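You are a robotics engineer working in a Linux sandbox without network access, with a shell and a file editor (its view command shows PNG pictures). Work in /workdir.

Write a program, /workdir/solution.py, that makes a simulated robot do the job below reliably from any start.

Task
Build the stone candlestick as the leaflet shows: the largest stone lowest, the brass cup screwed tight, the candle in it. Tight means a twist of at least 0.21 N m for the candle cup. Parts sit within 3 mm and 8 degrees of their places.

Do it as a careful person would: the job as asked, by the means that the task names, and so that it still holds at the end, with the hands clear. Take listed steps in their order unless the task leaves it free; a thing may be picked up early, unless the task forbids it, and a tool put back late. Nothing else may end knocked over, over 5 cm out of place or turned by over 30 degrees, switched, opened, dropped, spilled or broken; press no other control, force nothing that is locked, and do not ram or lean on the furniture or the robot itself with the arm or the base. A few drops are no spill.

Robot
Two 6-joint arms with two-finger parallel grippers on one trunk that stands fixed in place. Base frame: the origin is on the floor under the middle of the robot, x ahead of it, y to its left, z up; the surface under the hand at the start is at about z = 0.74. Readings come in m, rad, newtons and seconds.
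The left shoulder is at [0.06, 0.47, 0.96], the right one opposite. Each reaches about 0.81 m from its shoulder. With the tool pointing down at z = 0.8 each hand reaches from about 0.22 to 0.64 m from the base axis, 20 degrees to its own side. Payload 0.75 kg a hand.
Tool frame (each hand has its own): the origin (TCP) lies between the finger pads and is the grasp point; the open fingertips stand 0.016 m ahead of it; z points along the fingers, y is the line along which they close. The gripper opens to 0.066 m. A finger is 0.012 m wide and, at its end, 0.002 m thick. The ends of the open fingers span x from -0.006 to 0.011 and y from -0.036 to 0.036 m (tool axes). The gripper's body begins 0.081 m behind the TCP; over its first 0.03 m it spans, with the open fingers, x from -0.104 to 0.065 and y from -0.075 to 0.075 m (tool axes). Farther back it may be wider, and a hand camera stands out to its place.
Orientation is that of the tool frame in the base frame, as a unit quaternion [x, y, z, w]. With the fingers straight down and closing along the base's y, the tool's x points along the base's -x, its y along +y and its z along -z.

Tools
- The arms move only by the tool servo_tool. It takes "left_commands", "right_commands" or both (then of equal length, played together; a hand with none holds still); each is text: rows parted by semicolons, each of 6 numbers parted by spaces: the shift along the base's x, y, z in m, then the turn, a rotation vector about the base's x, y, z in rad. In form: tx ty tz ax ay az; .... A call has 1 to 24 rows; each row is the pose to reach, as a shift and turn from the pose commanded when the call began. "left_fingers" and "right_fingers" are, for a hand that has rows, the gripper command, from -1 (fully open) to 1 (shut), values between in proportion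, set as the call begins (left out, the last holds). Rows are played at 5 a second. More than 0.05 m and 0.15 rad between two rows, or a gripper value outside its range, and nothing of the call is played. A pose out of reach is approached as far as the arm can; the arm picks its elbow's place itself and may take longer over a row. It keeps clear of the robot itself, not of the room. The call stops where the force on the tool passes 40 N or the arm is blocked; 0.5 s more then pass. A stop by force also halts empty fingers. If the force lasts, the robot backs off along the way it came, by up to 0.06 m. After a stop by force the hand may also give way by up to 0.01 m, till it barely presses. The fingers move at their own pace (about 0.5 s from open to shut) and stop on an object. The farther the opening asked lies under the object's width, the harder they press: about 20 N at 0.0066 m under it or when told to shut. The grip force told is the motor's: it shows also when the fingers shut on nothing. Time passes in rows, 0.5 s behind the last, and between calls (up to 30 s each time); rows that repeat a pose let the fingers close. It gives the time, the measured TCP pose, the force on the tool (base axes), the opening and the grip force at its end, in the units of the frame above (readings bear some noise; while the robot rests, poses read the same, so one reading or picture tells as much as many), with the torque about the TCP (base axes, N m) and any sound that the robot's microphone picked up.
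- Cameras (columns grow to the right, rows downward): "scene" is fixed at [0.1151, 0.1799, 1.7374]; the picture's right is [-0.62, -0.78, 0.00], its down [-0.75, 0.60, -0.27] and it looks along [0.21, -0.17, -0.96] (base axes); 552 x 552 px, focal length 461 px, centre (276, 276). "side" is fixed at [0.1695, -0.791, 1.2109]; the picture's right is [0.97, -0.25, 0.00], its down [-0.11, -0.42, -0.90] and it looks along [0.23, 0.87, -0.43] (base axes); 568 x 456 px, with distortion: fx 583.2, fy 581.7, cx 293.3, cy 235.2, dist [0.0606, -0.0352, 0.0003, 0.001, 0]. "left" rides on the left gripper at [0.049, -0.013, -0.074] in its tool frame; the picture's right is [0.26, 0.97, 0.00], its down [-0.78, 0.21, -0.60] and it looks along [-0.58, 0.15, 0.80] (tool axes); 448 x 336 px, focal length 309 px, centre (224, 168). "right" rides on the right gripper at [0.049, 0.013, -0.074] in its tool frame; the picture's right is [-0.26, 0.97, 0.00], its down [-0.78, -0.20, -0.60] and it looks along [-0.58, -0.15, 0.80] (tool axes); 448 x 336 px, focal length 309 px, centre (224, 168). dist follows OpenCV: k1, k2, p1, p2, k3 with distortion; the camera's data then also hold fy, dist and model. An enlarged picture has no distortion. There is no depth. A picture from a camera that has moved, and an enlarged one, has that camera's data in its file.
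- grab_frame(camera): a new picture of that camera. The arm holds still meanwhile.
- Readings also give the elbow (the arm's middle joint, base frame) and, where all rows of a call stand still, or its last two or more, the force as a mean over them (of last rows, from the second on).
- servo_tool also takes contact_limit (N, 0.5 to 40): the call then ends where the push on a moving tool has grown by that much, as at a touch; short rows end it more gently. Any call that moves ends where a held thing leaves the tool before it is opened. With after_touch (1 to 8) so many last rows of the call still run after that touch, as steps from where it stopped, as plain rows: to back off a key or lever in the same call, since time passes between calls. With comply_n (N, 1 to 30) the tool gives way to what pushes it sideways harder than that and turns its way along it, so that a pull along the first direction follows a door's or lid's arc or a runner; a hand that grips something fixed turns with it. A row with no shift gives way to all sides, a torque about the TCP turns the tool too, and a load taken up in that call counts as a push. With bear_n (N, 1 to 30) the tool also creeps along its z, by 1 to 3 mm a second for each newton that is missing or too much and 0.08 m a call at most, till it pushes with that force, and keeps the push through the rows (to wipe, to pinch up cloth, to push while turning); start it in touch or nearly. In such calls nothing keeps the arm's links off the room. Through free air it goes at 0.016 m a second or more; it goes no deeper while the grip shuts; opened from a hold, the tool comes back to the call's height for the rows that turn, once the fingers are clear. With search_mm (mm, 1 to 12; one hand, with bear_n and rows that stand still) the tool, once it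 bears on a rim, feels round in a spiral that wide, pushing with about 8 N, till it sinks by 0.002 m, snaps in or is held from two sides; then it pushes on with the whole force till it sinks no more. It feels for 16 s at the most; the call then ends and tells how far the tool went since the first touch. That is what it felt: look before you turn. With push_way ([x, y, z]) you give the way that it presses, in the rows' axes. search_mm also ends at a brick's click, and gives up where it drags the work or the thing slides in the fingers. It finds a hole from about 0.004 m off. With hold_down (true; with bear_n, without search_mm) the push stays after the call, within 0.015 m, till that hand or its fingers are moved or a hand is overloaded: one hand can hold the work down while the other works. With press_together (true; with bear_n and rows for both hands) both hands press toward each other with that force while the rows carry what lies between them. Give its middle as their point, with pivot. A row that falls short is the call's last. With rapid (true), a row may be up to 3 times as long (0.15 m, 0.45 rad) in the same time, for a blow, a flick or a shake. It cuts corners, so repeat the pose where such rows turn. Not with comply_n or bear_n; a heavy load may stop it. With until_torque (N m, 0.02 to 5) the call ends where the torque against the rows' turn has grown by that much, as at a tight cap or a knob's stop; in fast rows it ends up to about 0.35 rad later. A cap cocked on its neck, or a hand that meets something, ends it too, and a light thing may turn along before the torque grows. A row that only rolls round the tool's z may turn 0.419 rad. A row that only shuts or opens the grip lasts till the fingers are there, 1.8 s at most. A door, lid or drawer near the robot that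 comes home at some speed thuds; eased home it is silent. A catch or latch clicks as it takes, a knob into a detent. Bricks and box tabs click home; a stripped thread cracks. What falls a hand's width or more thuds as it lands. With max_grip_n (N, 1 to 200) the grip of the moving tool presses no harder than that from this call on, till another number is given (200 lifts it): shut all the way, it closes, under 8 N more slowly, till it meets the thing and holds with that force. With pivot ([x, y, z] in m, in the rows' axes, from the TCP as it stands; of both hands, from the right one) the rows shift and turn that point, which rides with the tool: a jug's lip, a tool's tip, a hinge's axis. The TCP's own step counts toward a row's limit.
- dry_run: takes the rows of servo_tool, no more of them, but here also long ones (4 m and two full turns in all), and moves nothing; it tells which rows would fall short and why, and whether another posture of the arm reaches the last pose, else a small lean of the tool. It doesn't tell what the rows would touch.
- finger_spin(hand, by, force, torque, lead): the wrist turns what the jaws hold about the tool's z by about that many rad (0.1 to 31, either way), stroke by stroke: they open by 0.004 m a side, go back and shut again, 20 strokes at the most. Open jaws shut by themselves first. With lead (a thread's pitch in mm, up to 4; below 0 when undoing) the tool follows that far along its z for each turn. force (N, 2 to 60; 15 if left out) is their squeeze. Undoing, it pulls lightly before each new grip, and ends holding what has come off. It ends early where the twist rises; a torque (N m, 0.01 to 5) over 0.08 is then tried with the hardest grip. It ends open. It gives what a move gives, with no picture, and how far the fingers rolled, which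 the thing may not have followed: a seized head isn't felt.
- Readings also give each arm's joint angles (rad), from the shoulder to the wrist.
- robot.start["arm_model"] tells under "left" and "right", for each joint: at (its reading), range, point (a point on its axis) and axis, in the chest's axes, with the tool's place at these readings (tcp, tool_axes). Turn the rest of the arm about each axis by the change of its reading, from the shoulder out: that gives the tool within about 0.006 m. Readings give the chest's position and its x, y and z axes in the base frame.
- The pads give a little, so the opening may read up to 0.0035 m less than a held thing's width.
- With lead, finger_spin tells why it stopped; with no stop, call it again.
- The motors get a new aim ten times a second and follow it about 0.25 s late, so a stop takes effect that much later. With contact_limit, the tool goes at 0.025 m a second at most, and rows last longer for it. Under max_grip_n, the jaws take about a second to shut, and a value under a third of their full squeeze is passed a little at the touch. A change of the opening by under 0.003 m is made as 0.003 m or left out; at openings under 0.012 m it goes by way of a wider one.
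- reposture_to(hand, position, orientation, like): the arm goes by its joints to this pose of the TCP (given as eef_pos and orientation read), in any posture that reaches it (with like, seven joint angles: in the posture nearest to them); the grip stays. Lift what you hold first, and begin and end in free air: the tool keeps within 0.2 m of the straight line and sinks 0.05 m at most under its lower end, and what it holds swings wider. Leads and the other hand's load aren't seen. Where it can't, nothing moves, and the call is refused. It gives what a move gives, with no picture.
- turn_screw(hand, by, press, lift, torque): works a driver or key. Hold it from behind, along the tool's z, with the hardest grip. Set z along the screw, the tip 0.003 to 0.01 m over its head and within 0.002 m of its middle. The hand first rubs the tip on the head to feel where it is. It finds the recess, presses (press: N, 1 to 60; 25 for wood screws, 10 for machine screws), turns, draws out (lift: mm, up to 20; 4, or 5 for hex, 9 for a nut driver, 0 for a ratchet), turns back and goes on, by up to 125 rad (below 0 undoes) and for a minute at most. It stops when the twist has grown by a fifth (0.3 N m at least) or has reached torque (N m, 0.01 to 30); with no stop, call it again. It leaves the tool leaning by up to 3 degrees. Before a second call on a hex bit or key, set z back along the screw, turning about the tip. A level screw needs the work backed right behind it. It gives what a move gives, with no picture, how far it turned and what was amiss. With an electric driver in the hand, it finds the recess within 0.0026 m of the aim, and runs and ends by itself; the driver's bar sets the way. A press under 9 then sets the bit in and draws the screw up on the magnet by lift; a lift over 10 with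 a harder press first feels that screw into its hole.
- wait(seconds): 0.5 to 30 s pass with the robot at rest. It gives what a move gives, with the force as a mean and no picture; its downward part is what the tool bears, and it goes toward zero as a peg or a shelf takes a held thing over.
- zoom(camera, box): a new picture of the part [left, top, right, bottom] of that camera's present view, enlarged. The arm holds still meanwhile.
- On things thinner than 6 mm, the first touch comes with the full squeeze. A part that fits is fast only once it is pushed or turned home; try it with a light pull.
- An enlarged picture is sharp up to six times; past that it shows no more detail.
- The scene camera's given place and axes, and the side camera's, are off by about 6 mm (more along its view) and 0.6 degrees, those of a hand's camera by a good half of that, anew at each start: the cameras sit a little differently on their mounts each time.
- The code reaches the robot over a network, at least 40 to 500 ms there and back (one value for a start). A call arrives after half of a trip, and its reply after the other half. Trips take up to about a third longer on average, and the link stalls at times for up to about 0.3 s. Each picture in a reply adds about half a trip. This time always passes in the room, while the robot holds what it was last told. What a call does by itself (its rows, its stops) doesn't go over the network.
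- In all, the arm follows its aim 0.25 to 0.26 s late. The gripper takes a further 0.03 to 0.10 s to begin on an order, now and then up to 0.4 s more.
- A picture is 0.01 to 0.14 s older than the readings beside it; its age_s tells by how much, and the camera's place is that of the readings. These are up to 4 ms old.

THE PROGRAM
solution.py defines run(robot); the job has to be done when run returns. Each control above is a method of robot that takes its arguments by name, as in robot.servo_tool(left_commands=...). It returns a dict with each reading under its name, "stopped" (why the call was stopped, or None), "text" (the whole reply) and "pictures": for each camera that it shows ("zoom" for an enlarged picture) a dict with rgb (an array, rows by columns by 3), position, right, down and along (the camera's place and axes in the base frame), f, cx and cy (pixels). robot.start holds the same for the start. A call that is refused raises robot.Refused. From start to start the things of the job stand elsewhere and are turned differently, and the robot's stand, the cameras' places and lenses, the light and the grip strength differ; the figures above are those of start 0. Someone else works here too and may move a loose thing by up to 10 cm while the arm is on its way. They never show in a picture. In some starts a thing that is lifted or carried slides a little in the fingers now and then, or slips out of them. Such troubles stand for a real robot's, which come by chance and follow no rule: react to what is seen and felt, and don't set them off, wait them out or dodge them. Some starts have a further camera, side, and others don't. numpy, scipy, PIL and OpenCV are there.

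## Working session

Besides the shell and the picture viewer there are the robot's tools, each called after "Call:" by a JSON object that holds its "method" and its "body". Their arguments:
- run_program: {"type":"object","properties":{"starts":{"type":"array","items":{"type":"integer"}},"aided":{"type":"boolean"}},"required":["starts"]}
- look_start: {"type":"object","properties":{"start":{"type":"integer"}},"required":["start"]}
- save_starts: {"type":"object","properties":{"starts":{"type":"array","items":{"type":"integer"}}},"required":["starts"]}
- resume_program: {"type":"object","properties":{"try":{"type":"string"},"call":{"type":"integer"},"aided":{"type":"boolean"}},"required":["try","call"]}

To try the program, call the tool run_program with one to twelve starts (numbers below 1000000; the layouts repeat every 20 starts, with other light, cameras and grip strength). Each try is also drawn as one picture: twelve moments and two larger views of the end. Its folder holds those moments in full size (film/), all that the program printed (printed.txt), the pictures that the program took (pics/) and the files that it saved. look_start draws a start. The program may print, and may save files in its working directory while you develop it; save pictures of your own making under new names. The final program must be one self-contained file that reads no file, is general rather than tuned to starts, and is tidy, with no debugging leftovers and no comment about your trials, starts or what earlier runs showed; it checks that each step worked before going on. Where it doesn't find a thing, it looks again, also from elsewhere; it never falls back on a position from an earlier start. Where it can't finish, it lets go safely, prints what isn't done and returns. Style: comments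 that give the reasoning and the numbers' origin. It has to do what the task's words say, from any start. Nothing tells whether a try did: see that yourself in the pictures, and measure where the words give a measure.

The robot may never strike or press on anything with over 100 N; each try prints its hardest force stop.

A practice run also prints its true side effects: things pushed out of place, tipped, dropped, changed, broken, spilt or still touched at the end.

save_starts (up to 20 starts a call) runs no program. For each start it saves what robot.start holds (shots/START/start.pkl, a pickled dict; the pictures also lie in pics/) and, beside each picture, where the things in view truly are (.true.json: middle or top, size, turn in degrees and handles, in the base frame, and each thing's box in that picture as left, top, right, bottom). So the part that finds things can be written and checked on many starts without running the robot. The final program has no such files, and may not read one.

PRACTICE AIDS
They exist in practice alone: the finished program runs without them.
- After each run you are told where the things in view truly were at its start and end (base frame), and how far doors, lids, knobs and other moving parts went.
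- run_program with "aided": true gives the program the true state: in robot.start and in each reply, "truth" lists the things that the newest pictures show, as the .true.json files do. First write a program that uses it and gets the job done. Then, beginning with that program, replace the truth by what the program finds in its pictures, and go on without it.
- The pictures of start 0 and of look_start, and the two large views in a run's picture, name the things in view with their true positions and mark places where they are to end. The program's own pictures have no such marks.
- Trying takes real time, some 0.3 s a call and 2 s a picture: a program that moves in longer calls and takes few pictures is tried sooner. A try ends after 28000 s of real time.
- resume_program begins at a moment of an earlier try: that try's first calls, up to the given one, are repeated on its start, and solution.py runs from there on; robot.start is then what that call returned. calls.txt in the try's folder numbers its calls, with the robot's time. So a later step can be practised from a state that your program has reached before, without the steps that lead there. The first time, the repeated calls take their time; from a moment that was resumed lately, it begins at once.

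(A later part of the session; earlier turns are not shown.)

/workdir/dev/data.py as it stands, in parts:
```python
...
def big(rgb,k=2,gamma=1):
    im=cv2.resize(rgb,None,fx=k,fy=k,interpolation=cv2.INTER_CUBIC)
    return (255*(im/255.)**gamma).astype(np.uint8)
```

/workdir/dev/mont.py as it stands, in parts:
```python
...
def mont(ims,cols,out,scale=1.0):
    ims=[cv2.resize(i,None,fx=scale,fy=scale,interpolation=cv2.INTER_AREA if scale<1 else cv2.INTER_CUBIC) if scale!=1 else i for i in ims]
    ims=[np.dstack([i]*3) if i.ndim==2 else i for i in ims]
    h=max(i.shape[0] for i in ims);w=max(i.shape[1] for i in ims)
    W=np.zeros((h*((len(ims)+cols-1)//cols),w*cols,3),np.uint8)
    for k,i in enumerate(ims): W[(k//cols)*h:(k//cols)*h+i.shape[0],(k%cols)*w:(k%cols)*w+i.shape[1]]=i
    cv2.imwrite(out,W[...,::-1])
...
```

```bash
cd /workdir && cat src/c_vision2_kit.py src/d0_scene.py src/e_gauge.py
```

```text
def kit():
    """The plinth, and the parts in the leaflet's order.  Shapes and tones were measured from pictures of them."""
    def stone(name, tone, spread, half, mouth, factors):
        return Part(name, Stone(half, factors, mouth), tone, spread, half[2] + BOARD_HEIGHT / 2)

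    brass = (-0.6, 0.15, 0.75), (0.9, 0.35, 0.3)
    return Part("plinth", Plinth(), (-0.65, -0.10, -0.19), (0.17, 0.06, 0.06), 0.0), [
        stone("grey stone", (-0.27, -0.1, -0.19), (0.15, 0.05, 0.06), (0.043, 0.0275, 0.012),
              (0.0045, 0.00893, -0.022, -0.111),
              (37, 4, -70, 42, -31, -8, 8, -3, 14, -13, 21, -65, -1, 1, 18, 13, 18, 16, -12, -41, 11, -39, 111, 12,
               -2, 8, 19, 109, -13, -9, 17, 58, -27, -28, 17, 0)),
        stone("white stone", (0.14, -0.06, -0.11), (0.12, 0.05, 0.05), (0.0375, 0.026, 0.011),
              (0.00442, 0.00867, -0.073, 0.003),
              (431, -50, 51, -2, -331, -23, -49, -2, -87, 5, 14, 1, 1, -3, 12, -70, -13, 4, -10, -69, -366, -3, -121,
               6, -159, -5, -79, 45, 8, 0, 9, 60, -44, 4, 48, -63)),
        stone("red stone", (-0.68, 0.47, 0), (0.25, 0.15, 0.08), (0.033, 0.023, 0.0105),
              (0.00448, 0.00874, 0.032, -0.117),
              (420, 8, 67, -1, -321, -20, -12, 9, -78, -8, -7, 2, 1, 1, -13, 23, -10, -4, -13, 17, -344, -17, -143,
               -12, -143, -1, -32, 4, 8, 0, 9, -15, -67, -10, -22, 27)),
        stone("tan stone", (-0.11, 0.01, 0.03), (0.15, 0.05, 0.06), (0.028, 0.021, 0.0095),
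              (0.00445, 0.00755, 0.096, 0.024),
              (405, -2, 43, -16, -364, -29, -44, 0, -28, -7, 7, -61, 20, -31, 17, 41, 16, 30, -43, -9, -292, -9, 64,
               1, -146, -2, -22, 66, -12, 24, 52, 29, -102, -6, 37, 20)),
        stone("black stone", (-1, -0.08, -0.17), (0.25, 0.08, 0.08), (0.023, 0.0185, 0.009),
              (0.00474, 0.00793, 0.001, -0.011),
              (457, -18, 41, -24, -343, -34, -87, 25, -91, 5, -3, -25, -11, 6, -10, -9, -27, -6, 17, -40, -373, -31,
               34, -25, -152, -21, -35, 30, 23, -2, -20, 38, -69, 10, 37, -19)),
        Part("collar", Turned([(4.35, -5), (13.9, -5), (13.9, 5), (4.35, 5)]),
             (-0.7, 0.22, 0.07), (0.25, 0.1, 0.08), 0.021),
        Part("drip dish", Turned([(4.35, -4.5), (25.3, -4.5), (27, 4.5), (25.3, 4.5), (24.2, -2.4), (4.35, -2.4)]),
             *brass, 0.0205),
        Part("cup", Turned([(0, -17), (8.8, -17), (8.8, -4.2), (14.1, -4.2), (14.2, 17), (10.75, 17), (10.75, -3),
                            (0, -3)]), *brass, 0.025),
        Part("candle", Turned([(0, -50), (10.45, -50), (10.45, 29), (3.1, 40.2), (0.7, 43), (0.7, 50), (0, 50)],
                              creases=False), (-0.9, 0.95, -0.24), (0.35, 0.25, 0.12), 0.058)]


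# ------------------------------------------------------------------------------------------------- the table
# The front edge of the plate that the arms stand on.
BASE_PLATE = np.array([(0.18, y, z) for y in np.arange(-0.65, 0.65, 0.02) for z in (0.79, 0.82, 0.85)])


class Scene:
    """Where everything is, in the scene camera's frame; the arms are gauged to agree with it."""

    def __init__(self, robot):
        self.robot, self.whole = robot, robot.start["pictures"]["scene"]
        self.plinth, self.parts = kit()
        self.boards = self.ground = np.zeros(GRID.shape[:2], bool)
        self.clutter = [BASE_PLATE]

    def tiles(self):
        """Three enlarged pictures that cover the work area, at about 1 mm to a pixel."""
        whole, size = View(self.whole, camera_pose(self.whole)), np.array(np.shape(self.whole["rgb"])[1::-1])
        views = []
        for right, left in ((-0.55, -0.1), (-0.22, 0.22), (0.1, 0.58)):
            corners = np.clip(whole.pixels(box((0.21, right, 0.76), (0.66, left, 0.76))), 0, size)
            half = size / 2 * np.clip((np.ptp(corners, axis=0) / size).max(), 0.2, 1)
            middle = np.clip((corners.min(0) + corners.max(0)) / 2, half, size - half)
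            picture = self.robot.zoom(camera="scene", box=[*map(float, middle - half), *map(float, middle + half)])
            views.append(View(picture["pictures"]["zoom"], camera_pose(picture["pictures"]["zoom"])))
        return views

    def shadow(self, part, eye, height):
        """The cells that a part covers when a picture from this eye is laid flat at this height."""
        points = carry(part.pose, part.skin)
        flat = eye + (points - eye) * ((height - eye[2]) / (points[:, 2:] - eye[2]))
        if part is self.plinth:
            low = part.skin[:, 2] < PLINTH_TOP + 0.001
            return cells_within(np.vstack([flat[low], points[low]])) | cells_within(flat[~low])
        return cells_within(flat)

    def grounded(self, part, pose, eye):
        """From a metre away a part's distance and tilt are less sure than the table's height."""
        if lean(pose) < 0.5:
            height, axes = TABLE + part.rest, turn(z=heading(pose))
        else:
            height, axes = TABLE + 0.004 - (part.skin @ pose[2, :3]).min(), pose[:3, :3]
        return frame(eye + (pose[:3, 3] - eye) * (height - eye[2]) / (pose[2, 3] - eye[2]), axes)

    def survey(self, only=None):
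        """Finds the loose parts again, the boards, and whatever else stands on the table; or only one part."""
        look = Look(self.tiles())
        eye, taken = look.views[0].eye, np.zeros(GRID.shape[:2], bool)
        allowed = (GRID[..., 0] < 0.68) & (np.abs(GRID[..., 1]) < 0.6)
        for part in [only] if only else [self.plinth] + self.parts:
            if not part.built:
                fit = part.search(look, allowed & ~taken)
                part.pose = self.grounded(part, fit.pose, eye) if fit else None
            if part.pose is not None:
                taken |= self.shadow(part, eye, TABLE + 0.02)
        if not only:
            self.chart(look, eye)

    def chart(self, look, eye):
        """Maps the boards, the bare ground that a part can be put on, and the clutter to keep away from."""
        tone, source = look.flat(TABLE + 0.004)
        parts = np.zeros(GRID.shape[:2], bool)
        for part in [self.plinth] + self.parts:
            if part.pose is not None:
                parts |= grown(self.shadow(part, eye, TABLE + 0.004), 0.006)
        blue = likeness(tone, BOARD_TONE - [0.08, 0, 0], (0.25, 0.07, 0.07)) > 0.2
        self.boards = np.zeros_like(blue)
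        for patch in patches(disc_mean(blue, 0.004) > 0.6, 0.008):
            corners = cv2.boxPoints(cv2.minAreaRect(GRID[patch].astype(np.float32)))
            self.boards |= grown(cells_within(corners), CELL)
        wood = disc_mean(likeness(tone, (-0.05, 0, 0), (0.16, 0.035, 0.045)) > 0.1, 0.006) > 0.5
        self.ground = wood | self.boards | parts
        # Before the table's front edge there is only the floor; what else is no ground stands on the table.
        other = ~self.ground & (source >= 0) & (GRID[..., 0] > 0.3)
        self.clutter = [BASE_PLATE]
        for patch in patches(disc_mean(other, 0.008) > 0.5, 0.001):
            patch = cells_within(GRID[patch])
            rim = GRID[::4, ::4][(patch & grown(~patch, 0.008))[::4, ::4]]
            # In the middle it is the leaflet, 0.27 m high and leaning back; at the sides lie low cloths.
            top, back = (0.27, 0.3) if np.abs(GRID[patch][:, 1]).min() < 0.25 else (0.07, 0.0)
            self.clutter += [np.c_[rim + [back * z, 0], np.full(len(rim), TABLE + z)] for z in np.arange(0, top, 0.02)]

    def floor(self, points):
        return TABLE + BOARD_HEIGHT * self.boards[cell_of(points)]

    def obstacles(self, *without):
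        return np.vstack(self.clutter + [carry(part.pose, part.skin) for part in [self.plinth] + self.parts
                                         if part.pose is not None and part not in without])


def patches(mask, area):
    """The connected pieces of a mask that have at least this area."""
    count, labels, stats, _ = cv2.connectedComponentsWithStats(mask.astype(np.uint8))
    return [labels == index for index in range(1, count) if stats[index, cv2.CC_STAT_AREA] * CELL ** 2 > area]


# ------------------------------------------------------------------------------------------------- gauging an arm

def viewpoints(arm, aim):
    """Six tool poses from which the camera sees a point, as unlike one another as the arm's reach allows."""
    obstacles, random = arm.scene.obstacles(), np.random.default_rng(0)
    bearing = np.arctan2(*(aim - arm.chain.shoulder)[1::-1])
    poses, postures = [], []
    for _ in range(500):
        axes = turn(*random.uniform(-0.45, 0.45, 2)) @ turn(z=bearing + random.uniform(-1.5, 1.5)) @ DOWN
        pose = frame(aim - axes @ carry(arm.errors.mount, UP * random.uniform(0.24, 0.34)), axes)
        # Hand and camera stay 5 cm over the rod's tip, in case the plinth is moved meanwhile.
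        if pose[2, 3] > TABLE + ROD_TOP + 0.06 and arm.strain(pose) < 0.8:
            poses.append(pose)
            postures.append(arm.chain.angles(pose) * [2, 2, 1, 1.5, 1.5, 0.7])
    postures, chosen = np.array(postures), []
    apart = np.full(len(poses), 9.0) - norm(postures - postures.mean(0)) if poses else np.zeros(0)
    while len(chosen) < 6 and apart.max(initial=0) > 0:
        index = apart.argmax()
        if arm.room(poses[index], WIDE_OPEN, obstacles) > 0.03:
            chosen.append(index)
            apart = np.minimum(apart, norm(postures - postures[index]))
        apart[index] = 0
    return [poses[index] for index in sorted(chosen, key=lambda index: postures[index][5])]


def sight_plinth(plinth, view):
    """The plinth as one picture shows it, when the camera's own pose may be degrees off."""
    found = plinth.search(Look([view]), norm(GRID - plinth.pose[:2, 3]) < 0.08, loose=True)
    if found is None:
        return None
    quarter = round(wrap(heading(plinth.pose) - heading(found.pose)) / (np.pi / 2))
    return Fit(plinth.shape, found.pose @ frame(axes=turn(z=quarter * np.pi / 2)), [view], [0.02] * 3 + [0.1] * 3, 0.002)


def gauge(arm):
    """Finds the arm's errors from pictures of the plinth, which has to stand still through all of them."""
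    scene, plinth = arm.scene, arm.scene.plinth
    before, sightings, views = plinth.pose, [], []
    for pose in viewpoints(arm, plinth.pose[:3, 3] + UP * 0.05):
        arm.travel(pose, 0.02)
        view = arm.look()
        views.append(View(dict(rgb=view.rgb, f=view.focal, cx=view.centre[0], cy=view.centre[1]), arm.errors.mount))
        fit = sight_plinth(plinth, view)
        if fit and fit.match > 0.6:
            sightings.append((view.reading, view.pose, fit))
    arm.park()
    scene.survey(plinth)
    if plinth.pose is None or norm(plinth.pose[:3, 3] - before[:3, 3]) > 0.003:
        raise Trouble("the plinth was moved while the arm was gauged")
    fingers = Fit(Fingers(arm.gap), np.eye(4), views, [0.004] * 3 + [0.008] * 3, 0.008)
    while len(sightings) >= 4 and fingers.match > 0.6:
        errors, misses = arm.errors.fitted(fingers, sightings, before)
        if misses.max() < 5:        # in standard deviations; a good sighting has 1 to 3
            arm.errors = errors
            return misses
        sightings.pop(misses.argmax())
    raise Trouble(f"the {arm.side} camera's pictures of the plinth do not agree")
```

```bash
cd /workdir && cat src/d_arm.py
```

```text
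# ------------------------------------------------------------------------------------------------- the arms

class Chain:
    """An arm's geometry.  Its six angles are: the heading of the arm's plane, the upper arm's lean from the
    vertical, the elbow's bend, and the wrist's roll, pitch and second roll."""

    def __init__(self, model, chest):
        points = np.array(model["point"])
        self.shoulder = points[1] + chest
        self.upper, self.fore = norm(points[3] - points[1]), norm(points[5] - points[3])
        self.hand = norm(model["tcp"] - points[5])

    def pose(self, angles):
        plane = turn(z=angles[0])
        forearm = plane @ turn(y=angles[1] + angles[2])
        axes = forearm @ turn(z=angles[3]) @ turn(y=angles[4]) @ turn(z=angles[5])
        elbow = self.shoulder + plane @ turn(y=angles[1])[:, 2] * self.upper
        return frame(elbow + forearm[:, 2] * self.fore + axes[:, 2] * self.hand, axes)

    def angles(self, pose):
        """The angles for a pose, elbow up and wrist bent down; out of reach the elbow comes out straight."""
        wrist = pose[:3, 3] - pose[:3, 2] * self.hand - self.shoulder
        cosine = (wrist @ wrist - self.upper ** 2 - self.fore ** 2) / (2 * self.upper * self.fore)
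        bend = np.arccos(np.clip(cosine, -1, 1))
        bearing = np.arctan2(wrist[1], wrist[0])
        leaning = (np.arctan2(np.hypot(*wrist[:2]), wrist[2])
                   - np.arctan2(self.fore * np.sin(bend), self.upper + self.fore * np.cos(bend)))
        rest = (turn(z=bearing) @ turn(y=leaning + bend)).T @ pose[:3, :3]
        return np.array([bearing, leaning, bend, np.arctan2(rest[1, 2], rest[0, 2]),
                         np.arccos(np.clip(rest[2, 2], -1, 1)), np.arctan2(rest[2, 1], -rest[2, 0])])


class Errors:
    """What lies between an arm's readings and the truth: an offset in each joint, the camera's seat on the hand
    and the arm's seat on the trunk.  The usual sizes follow the task sheet (2 to 6 degrees in all, mostly in the
    wrist; 3 mm and 0.35 degrees for a hand camera)."""
    usual = np.r_[np.radians([1.5, 0.7, 1.0, 3.0, 1.5, 2.0]), [0.003] * 3, [0.006] * 3, 0.02, 0.02, 0.005,
                  [0.003] * 2]

    def __init__(self, chain, mount, values=np.zeros(17)):
        self.chain, self.told_mount, self.values = chain, mount, values
        self.mount = nudged(mount, values[6:12])
        seat = frame(chain.shoulder)
        self.seat = nudged(seat, np.r_[values[12:], 0]) @ inverse(seat)

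    def true(self, reading):
        angles = self.chain.angles(reading)
        return self.seat @ self.chain.pose(angles + self.values[:6]) @ inverse(self.chain.pose(angles)) @ reading

    def camera(self, reading):
        return self.true(reading) @ self.mount

    def reading(self, pose):
        """The reading at which the tool truly has this pose."""
        local = inverse(self.seat) @ pose
        angles = self.chain.angles(local)
        return self.chain.pose(angles - self.values[:6]) @ inverse(self.chain.pose(angles)) @ local

    def fitted(self, fingers, sightings, gauge):
        """The errors that explain how the camera sees its own fingers and a gauge whose pose is known, and how
        badly each sighting of the gauge still fits.  fingers is a Fit in the tool's frame; a sighting is the
        tool's reading, the camera pose that was assumed, and the gauge's Fit in that picture."""
        def weights(fit):       # no fit is trusted beyond 0.2 mm and 0.06 degrees
            return np.linalg.cholesky(np.linalg.inv(fit.spread + np.diag([0.0002] * 3 + [0.001] * 3) ** 2)).T

        terms = [(None, inverse(self.mount) @ fingers.pose, np.eye(4), weights(fingers))]
        terms += [(reading, inverse(camera) @ fit.pose, gauge, weights(fit)) for reading, camera, fit in sightings]

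        def misses(scaled):
            errors = Errors(self.chain, self.told_mount, scaled * self.usual)
            return [weight @ step_between((errors.mount if reading is None else errors.camera(reading)) @ seen, true)
                    for reading, seen, true, weight in terms]

        found = least_squares(lambda x: np.concatenate(misses(x) + [x]), self.values / self.usual).x
        return Errors(self.chain, self.told_mount, found * self.usual), norm(np.array(misses(found)))[1:]


WIDE_OPEN = 0.066
# The hand as boxes in the tool's frame (low corner, high corner), with y counted outward from the middle: the
# palm, the camera, the motor behind, and the wrist.  From the task sheet and from pictures of the hand.
HAND = np.array([[(-0.025, 0, -0.17), (0.020, 0.075, -0.081)], [(0.020, 0, -0.125), (0.072, 0.036, -0.070)],
                 [(-0.105, 0, -0.18), (-0.055, 0.040, -0.105)], [(-0.055, 0, -0.24), (0.035, 0.045, -0.125)]])
# A finger in slices from its tip back, with y counted outward from its pad.
FINGER = np.array([[(-0.003, 0, 0.011), (0.0095, 0.004, 0.016)], [(-0.006, 0, 0.004), (0.011, 0.007, 0.011)],
                   [(-0.009, 0.001, -0.006), (0.013, 0.012, 0.004)], [(-0.014, 0.002, -0.018), (0.016, 0.017, -0.006)],
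                   [(-0.018, 0.003, -0.03), (0.018, 0.022, -0.018)], [(-0.022, 0.004, -0.081), (0.022, 0.042, -0.03)]])


class Arm:
    """One arm.  Poses are true ones in the scene's frame, unless they are called readings."""

    def __init__(self, robot, side, scene):
        self.robot, self.side, self.scene, self.outward = robot, side, scene, 1 if side == "left" else -1
        self.chain = Chain(robot.start["arm_model"][side], np.array(robot.start["chest position"]))
        self.note(robot.start)
        self.errors = Errors(self.chain, inverse(self.reading) @ camera_pose(robot.start["pictures"][side]))
        self.held = self.grip = None        # the part in the fingers, and its pose in the tool's frame

    def note(self, reply):
        axes = Rotation.from_quat(reply[self.side + "_orientation"]).as_matrix()
        self.reading, self.gap = frame(reply[self.side + "_eef_pos"], axes), reply[self.side + "_finger_gap"]
        return reply

    @property
    def pose(self):
        return self.errors.true(self.reading)

    # ---- what the arm can do

    def strain(self, pose):
        """0 for an easy posture, rising to 1 where a joint is at its limit or the elbow all but straight."""
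        _, leaning, bend, roll, pitch, spin = self.chain.angles(self.errors.reading(pose))
        return max(0, 1 - min((bend - 0.3) / 0.4, (2.8 - bend) / 0.3, (1.4 - leaning) / 0.1, (2.4 - abs(roll)) / 0.6,
                              (pitch - 0.25) / 0.3, (2.17 - pitch) / 0.15, (2.98 - abs(spin)) / 0.4))

    def in_reach(self, pose):
        """The pose, drawn level toward the shoulder as far as it takes to leave the elbow a little bent."""
        wrist = self.errors.reading(pose) @ [0, 0, -self.chain.hand, 1]
        out = wrist[:3] - self.chain.shoulder
        most = np.sqrt(max((0.975 * (self.chain.upper + self.chain.fore)) ** 2 - out[2] ** 2, 0.01))
        return shifted(pose, np.r_[unit(out[:2]) * min(most - norm(out[:2]), 0), 0])

    def room(self, pose, gap, obstacles, load=None):
        """The least distance from the fingers, the rest of the hand, the forearm and a load (points in the
        tool's frame) to the obstacles and the ground."""
        boxes = np.vstack([HAND + [[-0.003] * 3, [0.003] * 3], FINGER + [0, gap / 2, 0]])
        local = carry(inverse(pose), obstacles)
        local = local[norm(local - [0, 0, -0.09]) < 0.2]
        folded = np.c_[local[:, 0], np.abs(local[:, 1]), local[:, 2]]
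        gaps = [norm(np.maximum(np.maximum(boxes[:, :1] - folded, folded - boxes[:, 1:]), 0)).min(initial=1)]
        corners = boxes[:, box((0, 0, 0), (1, 1, 1)).astype(int), np.arange(3)].reshape(-1, 3)
        corners = np.vstack([corners, corners * [1, -1, 1]])
        if load is not None:
            gaps.append(norm(np.maximum(np.maximum(load.min(0) - local, local - load.max(0)), 0)).min(initial=1))
            corners = np.vstack([corners, load])
        corners = carry(pose, corners)
        gaps.append((corners[:, 2] - self.scene.floor(corners)).min())
        wrist, tall = carry(pose, [0, 0, -self.chain.hand]), obstacles[obstacles[:, 2] > 0.84]
        for back in (0.05, 0.1, 0.15):          # the forearm, 0.04 m in radius, rises from the wrist to the elbow
            gaps.append(norm(tall - wrist - back * unit(self.chain.shoulder - wrist)).min(initial=1) - 0.04)
        return min(gaps)

    # ---- moving

    def servo(self, steps, gap=None, **options):
        options[self.side + "_commands"] = ";".join(" ".join(f"{value:.5f}" for value in row) for row in steps)
        if gap is not None:
            options[self.side + "_fingers"] = float(np.clip(1 - 2 * gap / WIDE_OPEN, -1, 1))
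        return self.note(self.robot.servo_tool(**options))

    def fingers(self, gap, **options):
        return self.servo(np.zeros((4, 6)), gap, **options)

    def follow(self, readings):
        """Plays a list of readings as rows.  They count from where the arm is, so its lag is carried along."""
        for first in range(0, len(readings), 22):
            origin = readings[first - 1] if first else self.reading
            reply = self.servo([step_between(origin, reading) for reading in readings[first:first + 22]])
            if reply["stopped"] and "force" in reply["stopped"]:
                raise Trouble(f"the {self.side} hand met something on its way")

    def straight(self, start, end, stride):
        step = step_between(start, end)
        count = int(max(norm(step[:3]) / stride, norm(step[3:]) / (4 * stride))) + 1
        return [self.errors.reading(nudged(start, step * share)) for share in eased(count)]

    def swing(self, start, end, stride):
        """Between two poses by the joints, so that the wrist never winds past its stop."""
        a, b = (self.chain.angles(self.errors.reading(pose)) for pose in (start, end))
        poses = [self.chain.pose(a + share * (b - a)) for share in np.linspace(0, 1, 13)]
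        steps = np.array([step_between(*pair) for pair in zip(poses, poses[1:])])
        count = int(12 * max(norm(steps[:, :3]).max() / stride, norm(steps[:, 3:]).max() / (4 * stride))) + 1
        return [self.chain.pose(a + share * (b - a)) for share in eased(count)]

    def steer(self, target, within=0.002, tries=4, stride=0.015):
        """Goes straight to a pose.  The soft joints leave the tool short of it, so the rest is asked for again."""
        for _ in range(tries):
            self.follow(self.straight(self.pose, target, stride))
            miss = step_between(self.pose, target)
            if norm(miss[:3]) < within and norm(miss[3:]) < 8 * within:
                return True
        return False

    def travel(self, target, within=0.004):
        """Up, across at the lowest height that clears everything by 25 mm, and down."""
        start, obstacles = self.pose, self.scene.obstacles(self.held)
        load = None if self.held is None else carry(self.grip, self.held.skin)
        stride = 0.03 if self.held is None else 0.02
        for height in np.arange(0.8, 1.13, 0.03):
            ends = [self.in_reach(shifted(pose, UP * max(height - pose[2, 3], 0))) for pose in (start, target)]
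            way = [self.errors.true(reading) for reading in self.swing(*ends, 0.03)]
            if all(self.room(pose, self.gap, obstacles, load) > 0.025 for pose in ends[:1] + way):
                break
        if ends[0][2, 3] > start[2, 3] + 0.002:
            self.steer(ends[0], 0.008, stride=stride)
        self.follow(self.swing(self.pose, ends[1], stride))
        if not self.steer(target, within, stride=stride) and norm(self.pose[:3, 3] - target[:3, 3]) > 0.02:
            raise Trouble(f"the {self.side} hand did not get where it was sent")

    def park(self):
        """Out to the side, where the arm hides nothing from the scene camera."""
        target = frame((0.25, 0.62 * self.outward, 1.03), turn(z=0.7 * self.outward) @ DOWN)
        if norm(self.pose[:3, 3] - target[:3, 3]) > 0.03:
            self.travel(target, 0.02)

    # ---- seeing

    def look(self, points=None):
        """A picture from the hand's camera, enlarged round these points if any, with the fingers masked."""
        picture = self.robot.start["pictures"][self.side]
        size, area = np.array(np.shape(picture["rgb"])[1::-1]), None
        if points is not None:
            pixels = View(picture, self.errors.camera(self.reading)).pixels(points)
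            half = size / 2 * np.clip(((np.ptp(pixels, axis=0) + 24) / size).max(), 0.25, 1)
            middle = np.clip((pixels.min(0) + pixels.max(0)) / 2, half, size - half)
            area = [*map(float, middle - half), *map(float, middle + half)] if half[0] < 0.45 * size[0] else None
        if area:
            picture = self.robot.zoom(camera=self.side, box=area)["pictures"]["zoom"]
        else:
            picture = self.robot.grab_frame(camera=self.side)["pictures"][self.side]
        # The camera's place comes with more digits than the tool's, and from the picture's own moment.
        self.reading = camera_pose(picture) @ inverse(self.errors.told_mount)
        view = View(picture, self.errors.camera(self.reading))
        view.reading, view.tool = self.reading, self.pose
        for wedge in Fingers(self.gap).wedges(1.7):
            view.hide(carry(view.tool, wedge), round(view.focal / 80))
        return view


def eased(count):
    """Shares of a move for its rows: count at full speed, with a slower one at each end."""
    speeds = np.r_[0.45, np.ones(count - 1), 0.55] if count > 1 else np.ones(1)
    return np.cumsum(speeds) / speeds.sum()
```

```bash
cd /workdir && for f in hook.py x1.py data.py learn.py mkparts.py build.py s2.py mont.py; do echo "## $f"; cat dev/$f; done; cat runs/009_start14/printed.txt; ls runs/009_start14 runs/009_start14/pics | head -60
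```

```text
## hook.py
# ---- dev hooks
import pickle, time, traceback
np.set_printoptions(precision=2, suppress=True, linewidth=200)
DEV = []
class Spy:
    def __init__(s, robot): s.r = robot; s.start = robot.start; s.Refused = robot.Refused; s.truth = {}; s.n = 0; s.note(robot.start)
    def note(s, r):
        for t in r.get('truth') or []:
            n = t['name']
            k = {86:'grey stone',75:'white stone',66:'red stone',56:'tan stone',46:'black stone'}[round(max(t['size'])*1000)] if n == 'drilled stone' else {'slate plinth':'plinth','wooden collar':'collar','candle cup':'cup'}.get(n, n)
            s.truth[k] = t
    def __getattr__(s, k):
        def f(**a):
            r = getattr(s.r, k)(**a); s.note(r); s.n += 1; s.last = r
            if r.get('stopped'): print('  [%d stopped: %s]' % (s.n, r['stopped']))
            return r
        return f
def keep(tag, view, **k):
    DEV.append(dict(tag=tag, pic=dict(rgb=view.rgb, f=view.focal, cx=view.centre[0], cy=view.centre[1]), pose=view.pose, open=np.packbits(view.open > 0), tool=getattr(view, 'tool', None), **k))
def mm(v): return (np.asarray(v) * 1000).round(1)
def st(a, b): d = step_between(a, b); return '%s mm %s deg' % (mm(d[:3]), np.degrees(d[3:]).round(1))
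## x1.py
def run(robot):
    robot = Spy(robot); scene = Scene(robot); arms = [Arm(robot, s, scene) for s in ('left', 'right')]
    try:
        for a in arms: a.park()
        scene.survey(); t0 = time.time()
        for a in arms:
            for k in range(3):
                try: print(a.side, gauge(a), np.degrees(a.errors.values[:6]), mm(a.errors.values[12:15])); break
                except Trouble as e: print(e); scene.survey()
        print('n', robot.n, time.time() - t0)
        # learning views of the stones, from the directions that the camera has when they are held
        for part in scene.parts[:5]:
            arm = min(arms, key=lambda a: norm(a.chain.shoulder - part.pose[:3, 3])); ob = scene.obstacles(part); n = 0
            if robot.truth[part.name]['tilt']: continue
            for a in arms:
                if a is not arm: a.park()
            rng = np.random.default_rng(int(part.pose[0, 3] * 1e4)); first = True
            for k in range(60):
                flip = rng.integers(2) * np.pi + rng.normal(0, 0.15) + (rng.random() < 0.2) * np.pi / 2; tilt = [0.5, 0.0, 0.35, -0.2][n % 4] + rng.normal(0, 0.05)
                axes = part.pose[:3, :3] @ turn(z=flip) @ turn(y=-tilt) @ DOWN
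                pose = frame(part.pose[:3, 3] - axes @ [0, 0, 0.009] + UP * 0.035 + axes @ [0.02, 0, 0], axes)
                if k % 15 == 14: n += 1
                if arm.strain(pose) > 0.9 or arm.room(pose, 0.066, scene.obstacles()) < 0.012: continue
                arm.travel(pose); v = arm.look(); t = robot.truth[part.name]
                keep('learn', v, part=part.name, truth=t, guess=part.pose, plinth=(scene.plinth.pose, robot.truth['plinth']))
                n += 1
                if n >= 4: break
        arm = min(arms, key=lambda a: norm(a.chain.shoulder - scene.plinth.pose[:3, 3]))
        for a in arms:
            if a is not arm: a.park()
        tip = scene.plinth.pose[:3, 3] + UP * ROD_TOP; az = np.arctan2(*(tip - arm.chain.shoulder)[1::-1]); axes = turn(z=az) @ turn(y=-0.4) @ DOWN
        arm.travel(frame(tip + UP * 0.03 + axes @ [0.01, 0, 0], axes)); r0 = arm.reading
        for k in range(3): arm.note(robot.wait(seconds=0.5)); print(st(r0, arm.reading))
        keep('rod', arm.look(), guess=scene.plinth.pose); print(st(r0, arm.reading)); keep('rod', arm.look(tip + box([-.01] * 3, [.01] * 3)), guess=scene.plinth.pose); print(st(r0, arm.reading))
    except Exception: traceback.print_exc()
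    pickle.dump(DEV, open('dev.pkl', 'wb'))
## data.py
import sys,pickle,numpy as np,cv2
sys.path.insert(0,'/workdir/dev'); sys.path.insert(0,'/workdir')
from mont import mont
np.set_printoptions(precision=2,suppress=True,linewidth=200)
def LOG(s): return pickle.load(open(f'/workdir/runs/00{7 if s<10 else 8}_start{s}/log.pkl','rb'))
def short(t):
    n=t['name']
    if n=='drilled stone': return {86:'grey',75:'white',66:'red',56:'tan',46:'black'}[round(max(t['size'])*1000)]
    return {'slate plinth':'plinth','wooden collar':'collar','drip dish':'dish','candle cup':'cup','candle':'candle'}.get(n,n)
def truth(e): return {short(t):t for t in e['truth']}
def calib(s,side):
    from sol import Chain,Errors
    am,ch,mount,val=pickle.load(open('/workdir/dev/cal.pkl','rb'))[s,side]
    return Errors(Chain(am,ch),mount,val)
def handview(e,E):
    from sol import View,camera_pose,inverse
    tool=E.true(camera_pose(e['pic'])@inverse(E.told_mount)); v=View(e['pic'],tool@E.mount); v.tool=tool; return v
def dots(im,uv,col=(255,0,0),k=1):
    for p in uv:
        if np.abs(p).max()<5000: cv2.circle(im,tuple(np.round((p*k-0.5)*16).astype(int).tolist()),16,col,-1,cv2.LINE_AA,4)
def big(rgb,k=2,gamma=1):
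    im=cv2.resize(rgb,None,fx=k,fy=k,interpolation=cv2.INTER_CUBIC)
    return (255*(im/255.)**gamma).astype(np.uint8)
## learn.py
from data import *
from sol import *
def learn(S,items,reaches,reg=0.03,verbose=True):
    """items: dicts view, pose, prior, doubt; refines S (Stone) and poses jointly"""
    n=len(POWERS); deg=POWERS.sum(1)
    for reach in reaches:
        N=n+4+6*len(items); H=np.zeros((N,N)); b=np.zeros(N); res=[]; hres=[]
        for i,it in enumerate(items):
            v=it['view']; P=it['pose']; eye=carry(inverse(P),v.eye); X,Nl,K=S.outline(eye); R=P[:3,:3]
            A=X@R.T; Nw=Nl@R.T; px,fa,sc=v.sites(A+P[:3,3],Nw); o,c=v.edges(px,fa,K,reach*it.get('k',1)); ok=sample(v.open,px)>.99
            Js=np.zeros((len(X),n+4)); m=K==RIM; Js[m,:n]=S.terms(Nl[m]); h=~m; out=unit(X[h]*[1,1,0])
            Js[h,n]=(Nl[h]*out).sum(1); Js[h,n+1]=Nl[h,2]; Js[h,n+2:]=Nl[h,2:3]*X[h,:2]
            J=np.c_[Js,Nw,np.cross(A,Nw)]; w=np.clip((c-.01)/.03,0,1)*ok*(sc/.4/it.get('k',1))**2/(1+(o/it.get('k',1)/(reach/3))**2)
            idx=np.r_[np.arange(n+4),n+4+6*i+np.arange(6)]; H[np.ix_(idx,idx)]+=J.T@(J*w[:,None]); b[idx]+=J.T@(w*o/sc)
            j=idx[-6:]; pr=1/np.square(it['doubt']); H[j,j]+=pr; b[j]+=pr*step_between(P,it['prior']); res.append((o/sc)[ok&m]); hres.append((o/sc)[ok&h]); it['res']=np.median(abs(res[-1]))*1000
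        pr=1/(reg*np.where(deg<=3,2,1))**2; H[np.arange(n),np.arange(n)]+=pr; b[:n]-=pr*S.factors
        pm=1/np.array([.001,.002,.1,.1])**2; j=n+np.arange(4); H[j,j]+=pm
        x=np.linalg.solve(H,b); S.factors=S.factors+x[:n]; S.mouth=S.mouth+x[n:n+4]
        for i,it in enumerate(items): it['pose']=nudged(it['pose'],x[n+4+6*i:n+10+6*i])
    if verbose: print('res mm',np.percentile(abs(np.concatenate(res)),[50,90])*1000,np.percentile(abs(np.concatenate(hres)),[50,90])*1000,'mouth',S.mouth*[1000,1000,57,57],'ext',1000*S.reach(np.vstack([np.eye(3),-np.eye(3)])))
def draw(S,P,v,k=1,gamma=0.7,crop=None):
    im=big(v.rgb,k,gamma); X,N,K=S.outline(carry(inverse(P),v.eye)); uv=v.pixels(carry(P,X)); dots(im,uv,(255,0,255),k)
    if crop:
        c=(v.pixels(P[:3,3])*k).astype(int); im=cv2.copyMakeBorder(im,crop,crop,crop,crop,0); c=np.clip(c,0,[im.shape[1]-2*crop,im.shape[0]-2*crop]); im=im[c[1]:c[1]+2*crop,c[0]:c[0]+2*crop]
    return im
def learn_turned(sec,creases,items,reaches,free):
    sec=np.array(sec,float); n=sec.size
    for reach in reaches:
        S=Turned(sec,creases); N=n+6*len(items); H=np.zeros((N,N)); b=np.zeros(N); res=[]
        for i,it in enumerate(items):
            v=it['view']; P=it['pose']; X,Nl,K=S.outline(carry(inverse(P),v.eye)); R=P[:3,:3]
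            A=X@R.T; Nw=Nl@R.T; px,fa,sc=v.sites(A+P[:3,3],Nw); o,c=v.edges(px,fa,K,reach); ok=sample(v.open,px)>.99
            rz=np.c_[norm(X[:,:2]),X[:,2]]; d=norm(rz[:,None]-S.section[None]); j=d.argmin(1); on=d.min(1)<1e-6
            Js=np.zeros((len(X),n)); r=np.arange(len(X)); Js[r,2*j]=(Nl*unit(X*[1,1,0])).sum(1)*(on|(abs(Nl[:,2])<.05)); Js[r,2*j+1]=Nl[:,2]*on
            J=np.c_[Js,Nw,np.cross(A,Nw)]; w=np.clip((c-.01)/.03,0,1)*ok*(sc/.4)**2/(1+(o/(reach/3))**2)
            idx=np.r_[np.arange(n),n+6*i+np.arange(6)]; H[np.ix_(idx,idx)]+=J.T@(J*w[:,None]); b[idx]+=J.T@(w*o/sc)
            j=idx[-6:]; pr=1/np.square(it['doubt']); H[j,j]+=pr; b[j]+=pr*step_between(P,it['prior']); res.append((o/sc)[ok])
        H[np.arange(n),np.arange(n)]+=1/np.where(np.ravel(free),.0005,1e-6)**2
        x=np.linalg.solve(H,b); sec=sec+1000*x[:n].reshape(-1,2)
        for i,it in enumerate(items): it['pose']=nudged(it['pose'],x[n+6*i:n+6+6*i])
    print(np.percentile(abs(np.concatenate(res)),[50,90])*1000,sec.round(2).tolist()); return Turned(sec,creases)
## mkparts.py
import pickle,sys,textwrap,numpy as np
M=pickle.load(open(sys.argv[1],'rb'))
TONE=dict(grey=((-0.27,-0.10,-0.19),(0.15,0.05,0.06)),white=((0.14,-0.06,-0.11),(0.12,0.05,0.05)),red=((-0.68,0.47,0.0),(0.25,0.15,0.08)),tan=((-0.11,0.01,0.03),(0.15,0.05,0.06)),black=((-1.0,-0.08,-0.17),(0.25,0.08,0.08)))
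o='''

def kit():
    """The plinth, and the parts in the leaflet's order.  Shapes and tones were measured from pictures of them."""
    def stone(name, tone, spread, half, mouth, factors):
        return Part(name, Stone(half, factors, mouth), tone, spread, half[2] + BOARD_HEIGHT / 2)

    brass = (-0.6, 0.15, 0.75), (0.9, 0.35, 0.3)
    return Part("plinth", Plinth(), (-0.65, -0.10, -0.19), (0.17, 0.06, 0.06), 0.0), [
'''
for k,(h,f,m) in M.items():
    t=lambda v,d:'('+', '.join(f'{round(float(x),d):g}' for x in v)+')'
    o+=f'        stone("{k} stone", {t(TONE[k][0],2)}, {t(TONE[k][1],2)}, {t(h,4)},\n              {t(m,5)[:-1].rsplit(",",2)[0]}, {round(m[2],3):g}, {round(m[3],3):g}),\n'
    o+=textwrap.fill('('+', '.join(str(int(round(x*1000))) for x in f)+')),',118,initial_indent=' '*14,subsequent_indent=' '*15)+'\n'
o+='''        Part("collar", Turned([(4.35, -5), (13.9, -5), (13.9, 5), (4.35, 5)]),
             (-0.7, 0.22, 0.07), (0.25, 0.1, 0.08), 0.021),
        Part("drip dish", Turned([(4.35, -4.5), (25.3, -4.5), (27, 4.5), (25.3, 4.5), (24.2, -2.4), (4.35, -2.4)]),
             *brass, 0.0205),
        Part("cup", Turned([(0, -17), (8.8, -17), (8.8, -4.2), (14.1, -4.2), (14.2, 17), (10.75, 17), (10.75, -3),
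                            (0, -3)]), *brass, 0.025),
        Part("candle", Turned([(0, -50), (10.45, -50), (10.45, 29), (3.1, 40.2), (0.7, 43), (0.7, 50), (0, 50)],
                              creases=False), (-0.9, 0.95, -0.24), (0.35, 0.25, 0.12), 0.058)]
'''
open('/workdir/src/c_vision2_kit.py','w').write(o)
## build.py
import glob,sys,os
src=''.join(open(f).read() for f in sorted(glob.glob('/workdir/src/*.py')))
open('/workdir/dev/sol.py','w').write(src)
if len(sys.argv)>1:
    extra='' if sys.argv[1]=='final' else ''.join('\n\n'+open(f'/workdir/dev/{a}.py').read() for a in sys.argv[1:])
    open('/workdir/solution.py','w').write(src+extra)
print(len(src.splitlines()),'lines')
## s2.py
from learn import *
SZ=dict(grey=(86,55,24),white=(75,52,22),red=(66,46,21),tan=(56,42,19),black=(46,37,18))
D=pickle.load(open('/tmp/stoneviews.pkl','rb')); ims=[]; M={}
for k,x in D.items():
    h=np.array(SZ[k])/2000; S=Stone(h,np.zeros(len(POWERS)),[.005,h[2],0,0]); items=[]
    for s,pic,pose,op,t in x:
        if t['tilt']: continue
        v=View(pic,pose); v.open=op.astype(np.float32)
        P=frame([*t['centre'][:2],np.mean(t['foot_top_z'])],turn(z=np.radians(t['yaw'])))
        items.append(dict(view=v,pose=P,prior=P,doubt=[.002,.002,.0005,.002,.002,.008],s=s))
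    learn(S,items,(10,10,8,8,6,5,4,3,3,2,2,2)); M[k]=S
    print(k,np.round([it['res'] for it in items],2)); d=np.array([step_between(it['prior'],it['pose']) for it in items]); print(d.std(0)*[1000,1000,1000,57,57,57])
    ims+=[draw(S,it['pose'],it['view'],1.3,crop=150) for it in items[1::6][:5]]
pickle.dump({k:(S.half,S.factors,S.mouth) for k,S in M.items()},open('dev/stones0.pkl','wb'))
mont(ims,5,'/tmp/a.png')
## mont.py
import sys,pickle,numpy as np,cv2
def mont(ims,cols,out,scale=1.0):
    ims=[cv2.resize(i,None,fx=scale,fy=scale,interpolation=cv2.INTER_AREA if scale<1 else cv2.INTER_CUBIC) if scale!=1 else i for i in ims]
    ims=[np.dstack([i]*3) if i.ndim==2 else i for i in ims]
    h=max(i.shape[0] for i in ims);w=max(i.shape[1] for i in ims)
    W=np.zeros((h*((len(ims)+cols-1)//cols),w*cols,3),np.uint8)
    for k,i in enumerate(ims): W[(k//cols)*h:(k//cols)*h+i.shape[0],(k%cols)*w:(k%cols)*w+i.shape[1]]=i
    cv2.imwrite(out,W[...,::-1])
if __name__=='__main__':
    L=[e for e in pickle.load(open(sys.argv[1],'rb')) if e['kind']=='pic']
    idx=eval(sys.argv[2]) if len(sys.argv)>2 else range(len(L))
    mont([L[i]['pic']['rgb'] for i in idx],int(sys.argv[3]) if len(sys.argv)>3 else 4,'/tmp/a.png',float(sys.argv[4]) if len(sys.argv)>4 else 1)
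left [3.43 1.5  2.18 2.22 0.85 2.16] [-0.27  0.08  0.05  2.69  1.57  1.98] [ -6.9 -15.5  -3.8]
right [1.65 1.93 1.63 1.86 1.37 1.98] [ 0.12 -0.01  0.07 -0.65  0.6  -0.78] [-6.1 -9.7 -2.2]
n 59 107.63999319076538
[-0.7  0.1 -0.5] mm [ 0.1 -0.   0.4] deg
[-0.7  0.1 -0.9] mm [0.  0.1 0.4] deg
[-0.6  0.2 -1.3] mm [0.  0.1 0.4] deg
[-0.4  0.5 -1.7] mm [0.  0.1 0.4] deg
[-0.4  0.5 -1.7] mm [0.  0.1 0.4] deg
runs/009_start14:
calls.txt
dev.pkl
film
film.png
pics
printed.txt
solution.py

runs/009_start14/pics:
000_left.json
000_left.png
000_right.json
000_right.png
000_scene.json
000_scene.png
000_side.json
000_side.png
009_zoom.json
009_zoom.png
010_zoom.json
010_zoom.png
011_zoom.json
011_zoom.png
016_left.json
016_left.png
020_left.json
020_left.png
024_left.json
024_left.png
027_left.json
027_left.png
031_left.json
031_left.png
034_left.json
034_left.png
039_zoom.json
039_zoom.png
040_zoom.json
040_zoom.png
041_zoom.json
041_zoom.png
046_right.json
046_right.png
050_right.json
050_right.png
054_right.json
054_right.png
057_right.json
057_right.png
061_right.json
061_right.png
064_right.json
064_right.png
070_zoom.json
070_zoom.png
071_zoom.json
071_zoom.png
072_zoom.json
072_zoom.png
```

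```bash
cd /workdir && cat > dev/v5.py <<'E'
from data import *
D=pickle.load(open('runs/009_start14/dev.pkl','rb'))+pickle.load(open('runs/009_start15/dev.pkl','rb'))
print([(d['tag'],d.get('part')) for d in D])
L=[d for d in D if d['tag']=='learn']; R=[d for d in D if d['tag']=='rod']
mont([big(d['pic']['rgb'],1,0.8) for d in L[::3][:8]+R],4,'/tmp/a.png')
E
python3 dev/v5.py
```

```text
[('learn', 'grey stone'), ('learn', 'grey stone'), ('learn', 'grey stone'), ('learn', 'grey stone'), ('learn', 'white stone'), ('learn', 'white stone'), ('learn', 'white stone'), ('learn', 'white stone'), ('learn', 'red stone'), ('learn', 'red stone'), ('learn', 'red stone'), ('learn', 'red stone'), ('learn', 'tan stone'), ('learn', 'tan stone'), ('learn', 'tan stone'), ('learn', 'tan stone'), ('learn', 'black stone'), ('learn', 'black stone'), ('learn', 'black stone'), ('learn', 'black stone'), ('rod', None), ('rod', None), ('learn', 'grey stone'), ('learn', 'grey stone'), ('learn', 'grey stone'), ('learn', 'grey stone'), ('learn', 'red stone'), ('learn', 'red stone'), ('learn', 'red stone'), ('learn', 'red stone'), ('learn', 'tan stone'), ('learn', 'tan stone'), ('learn', 'tan stone'), ('learn', 'tan stone'), ('learn', 'black stone'), ('learn', 'black stone'), ('learn', 'black stone'), ('learn', 'black stone'), ('rod', None), ('rod', None)]
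```

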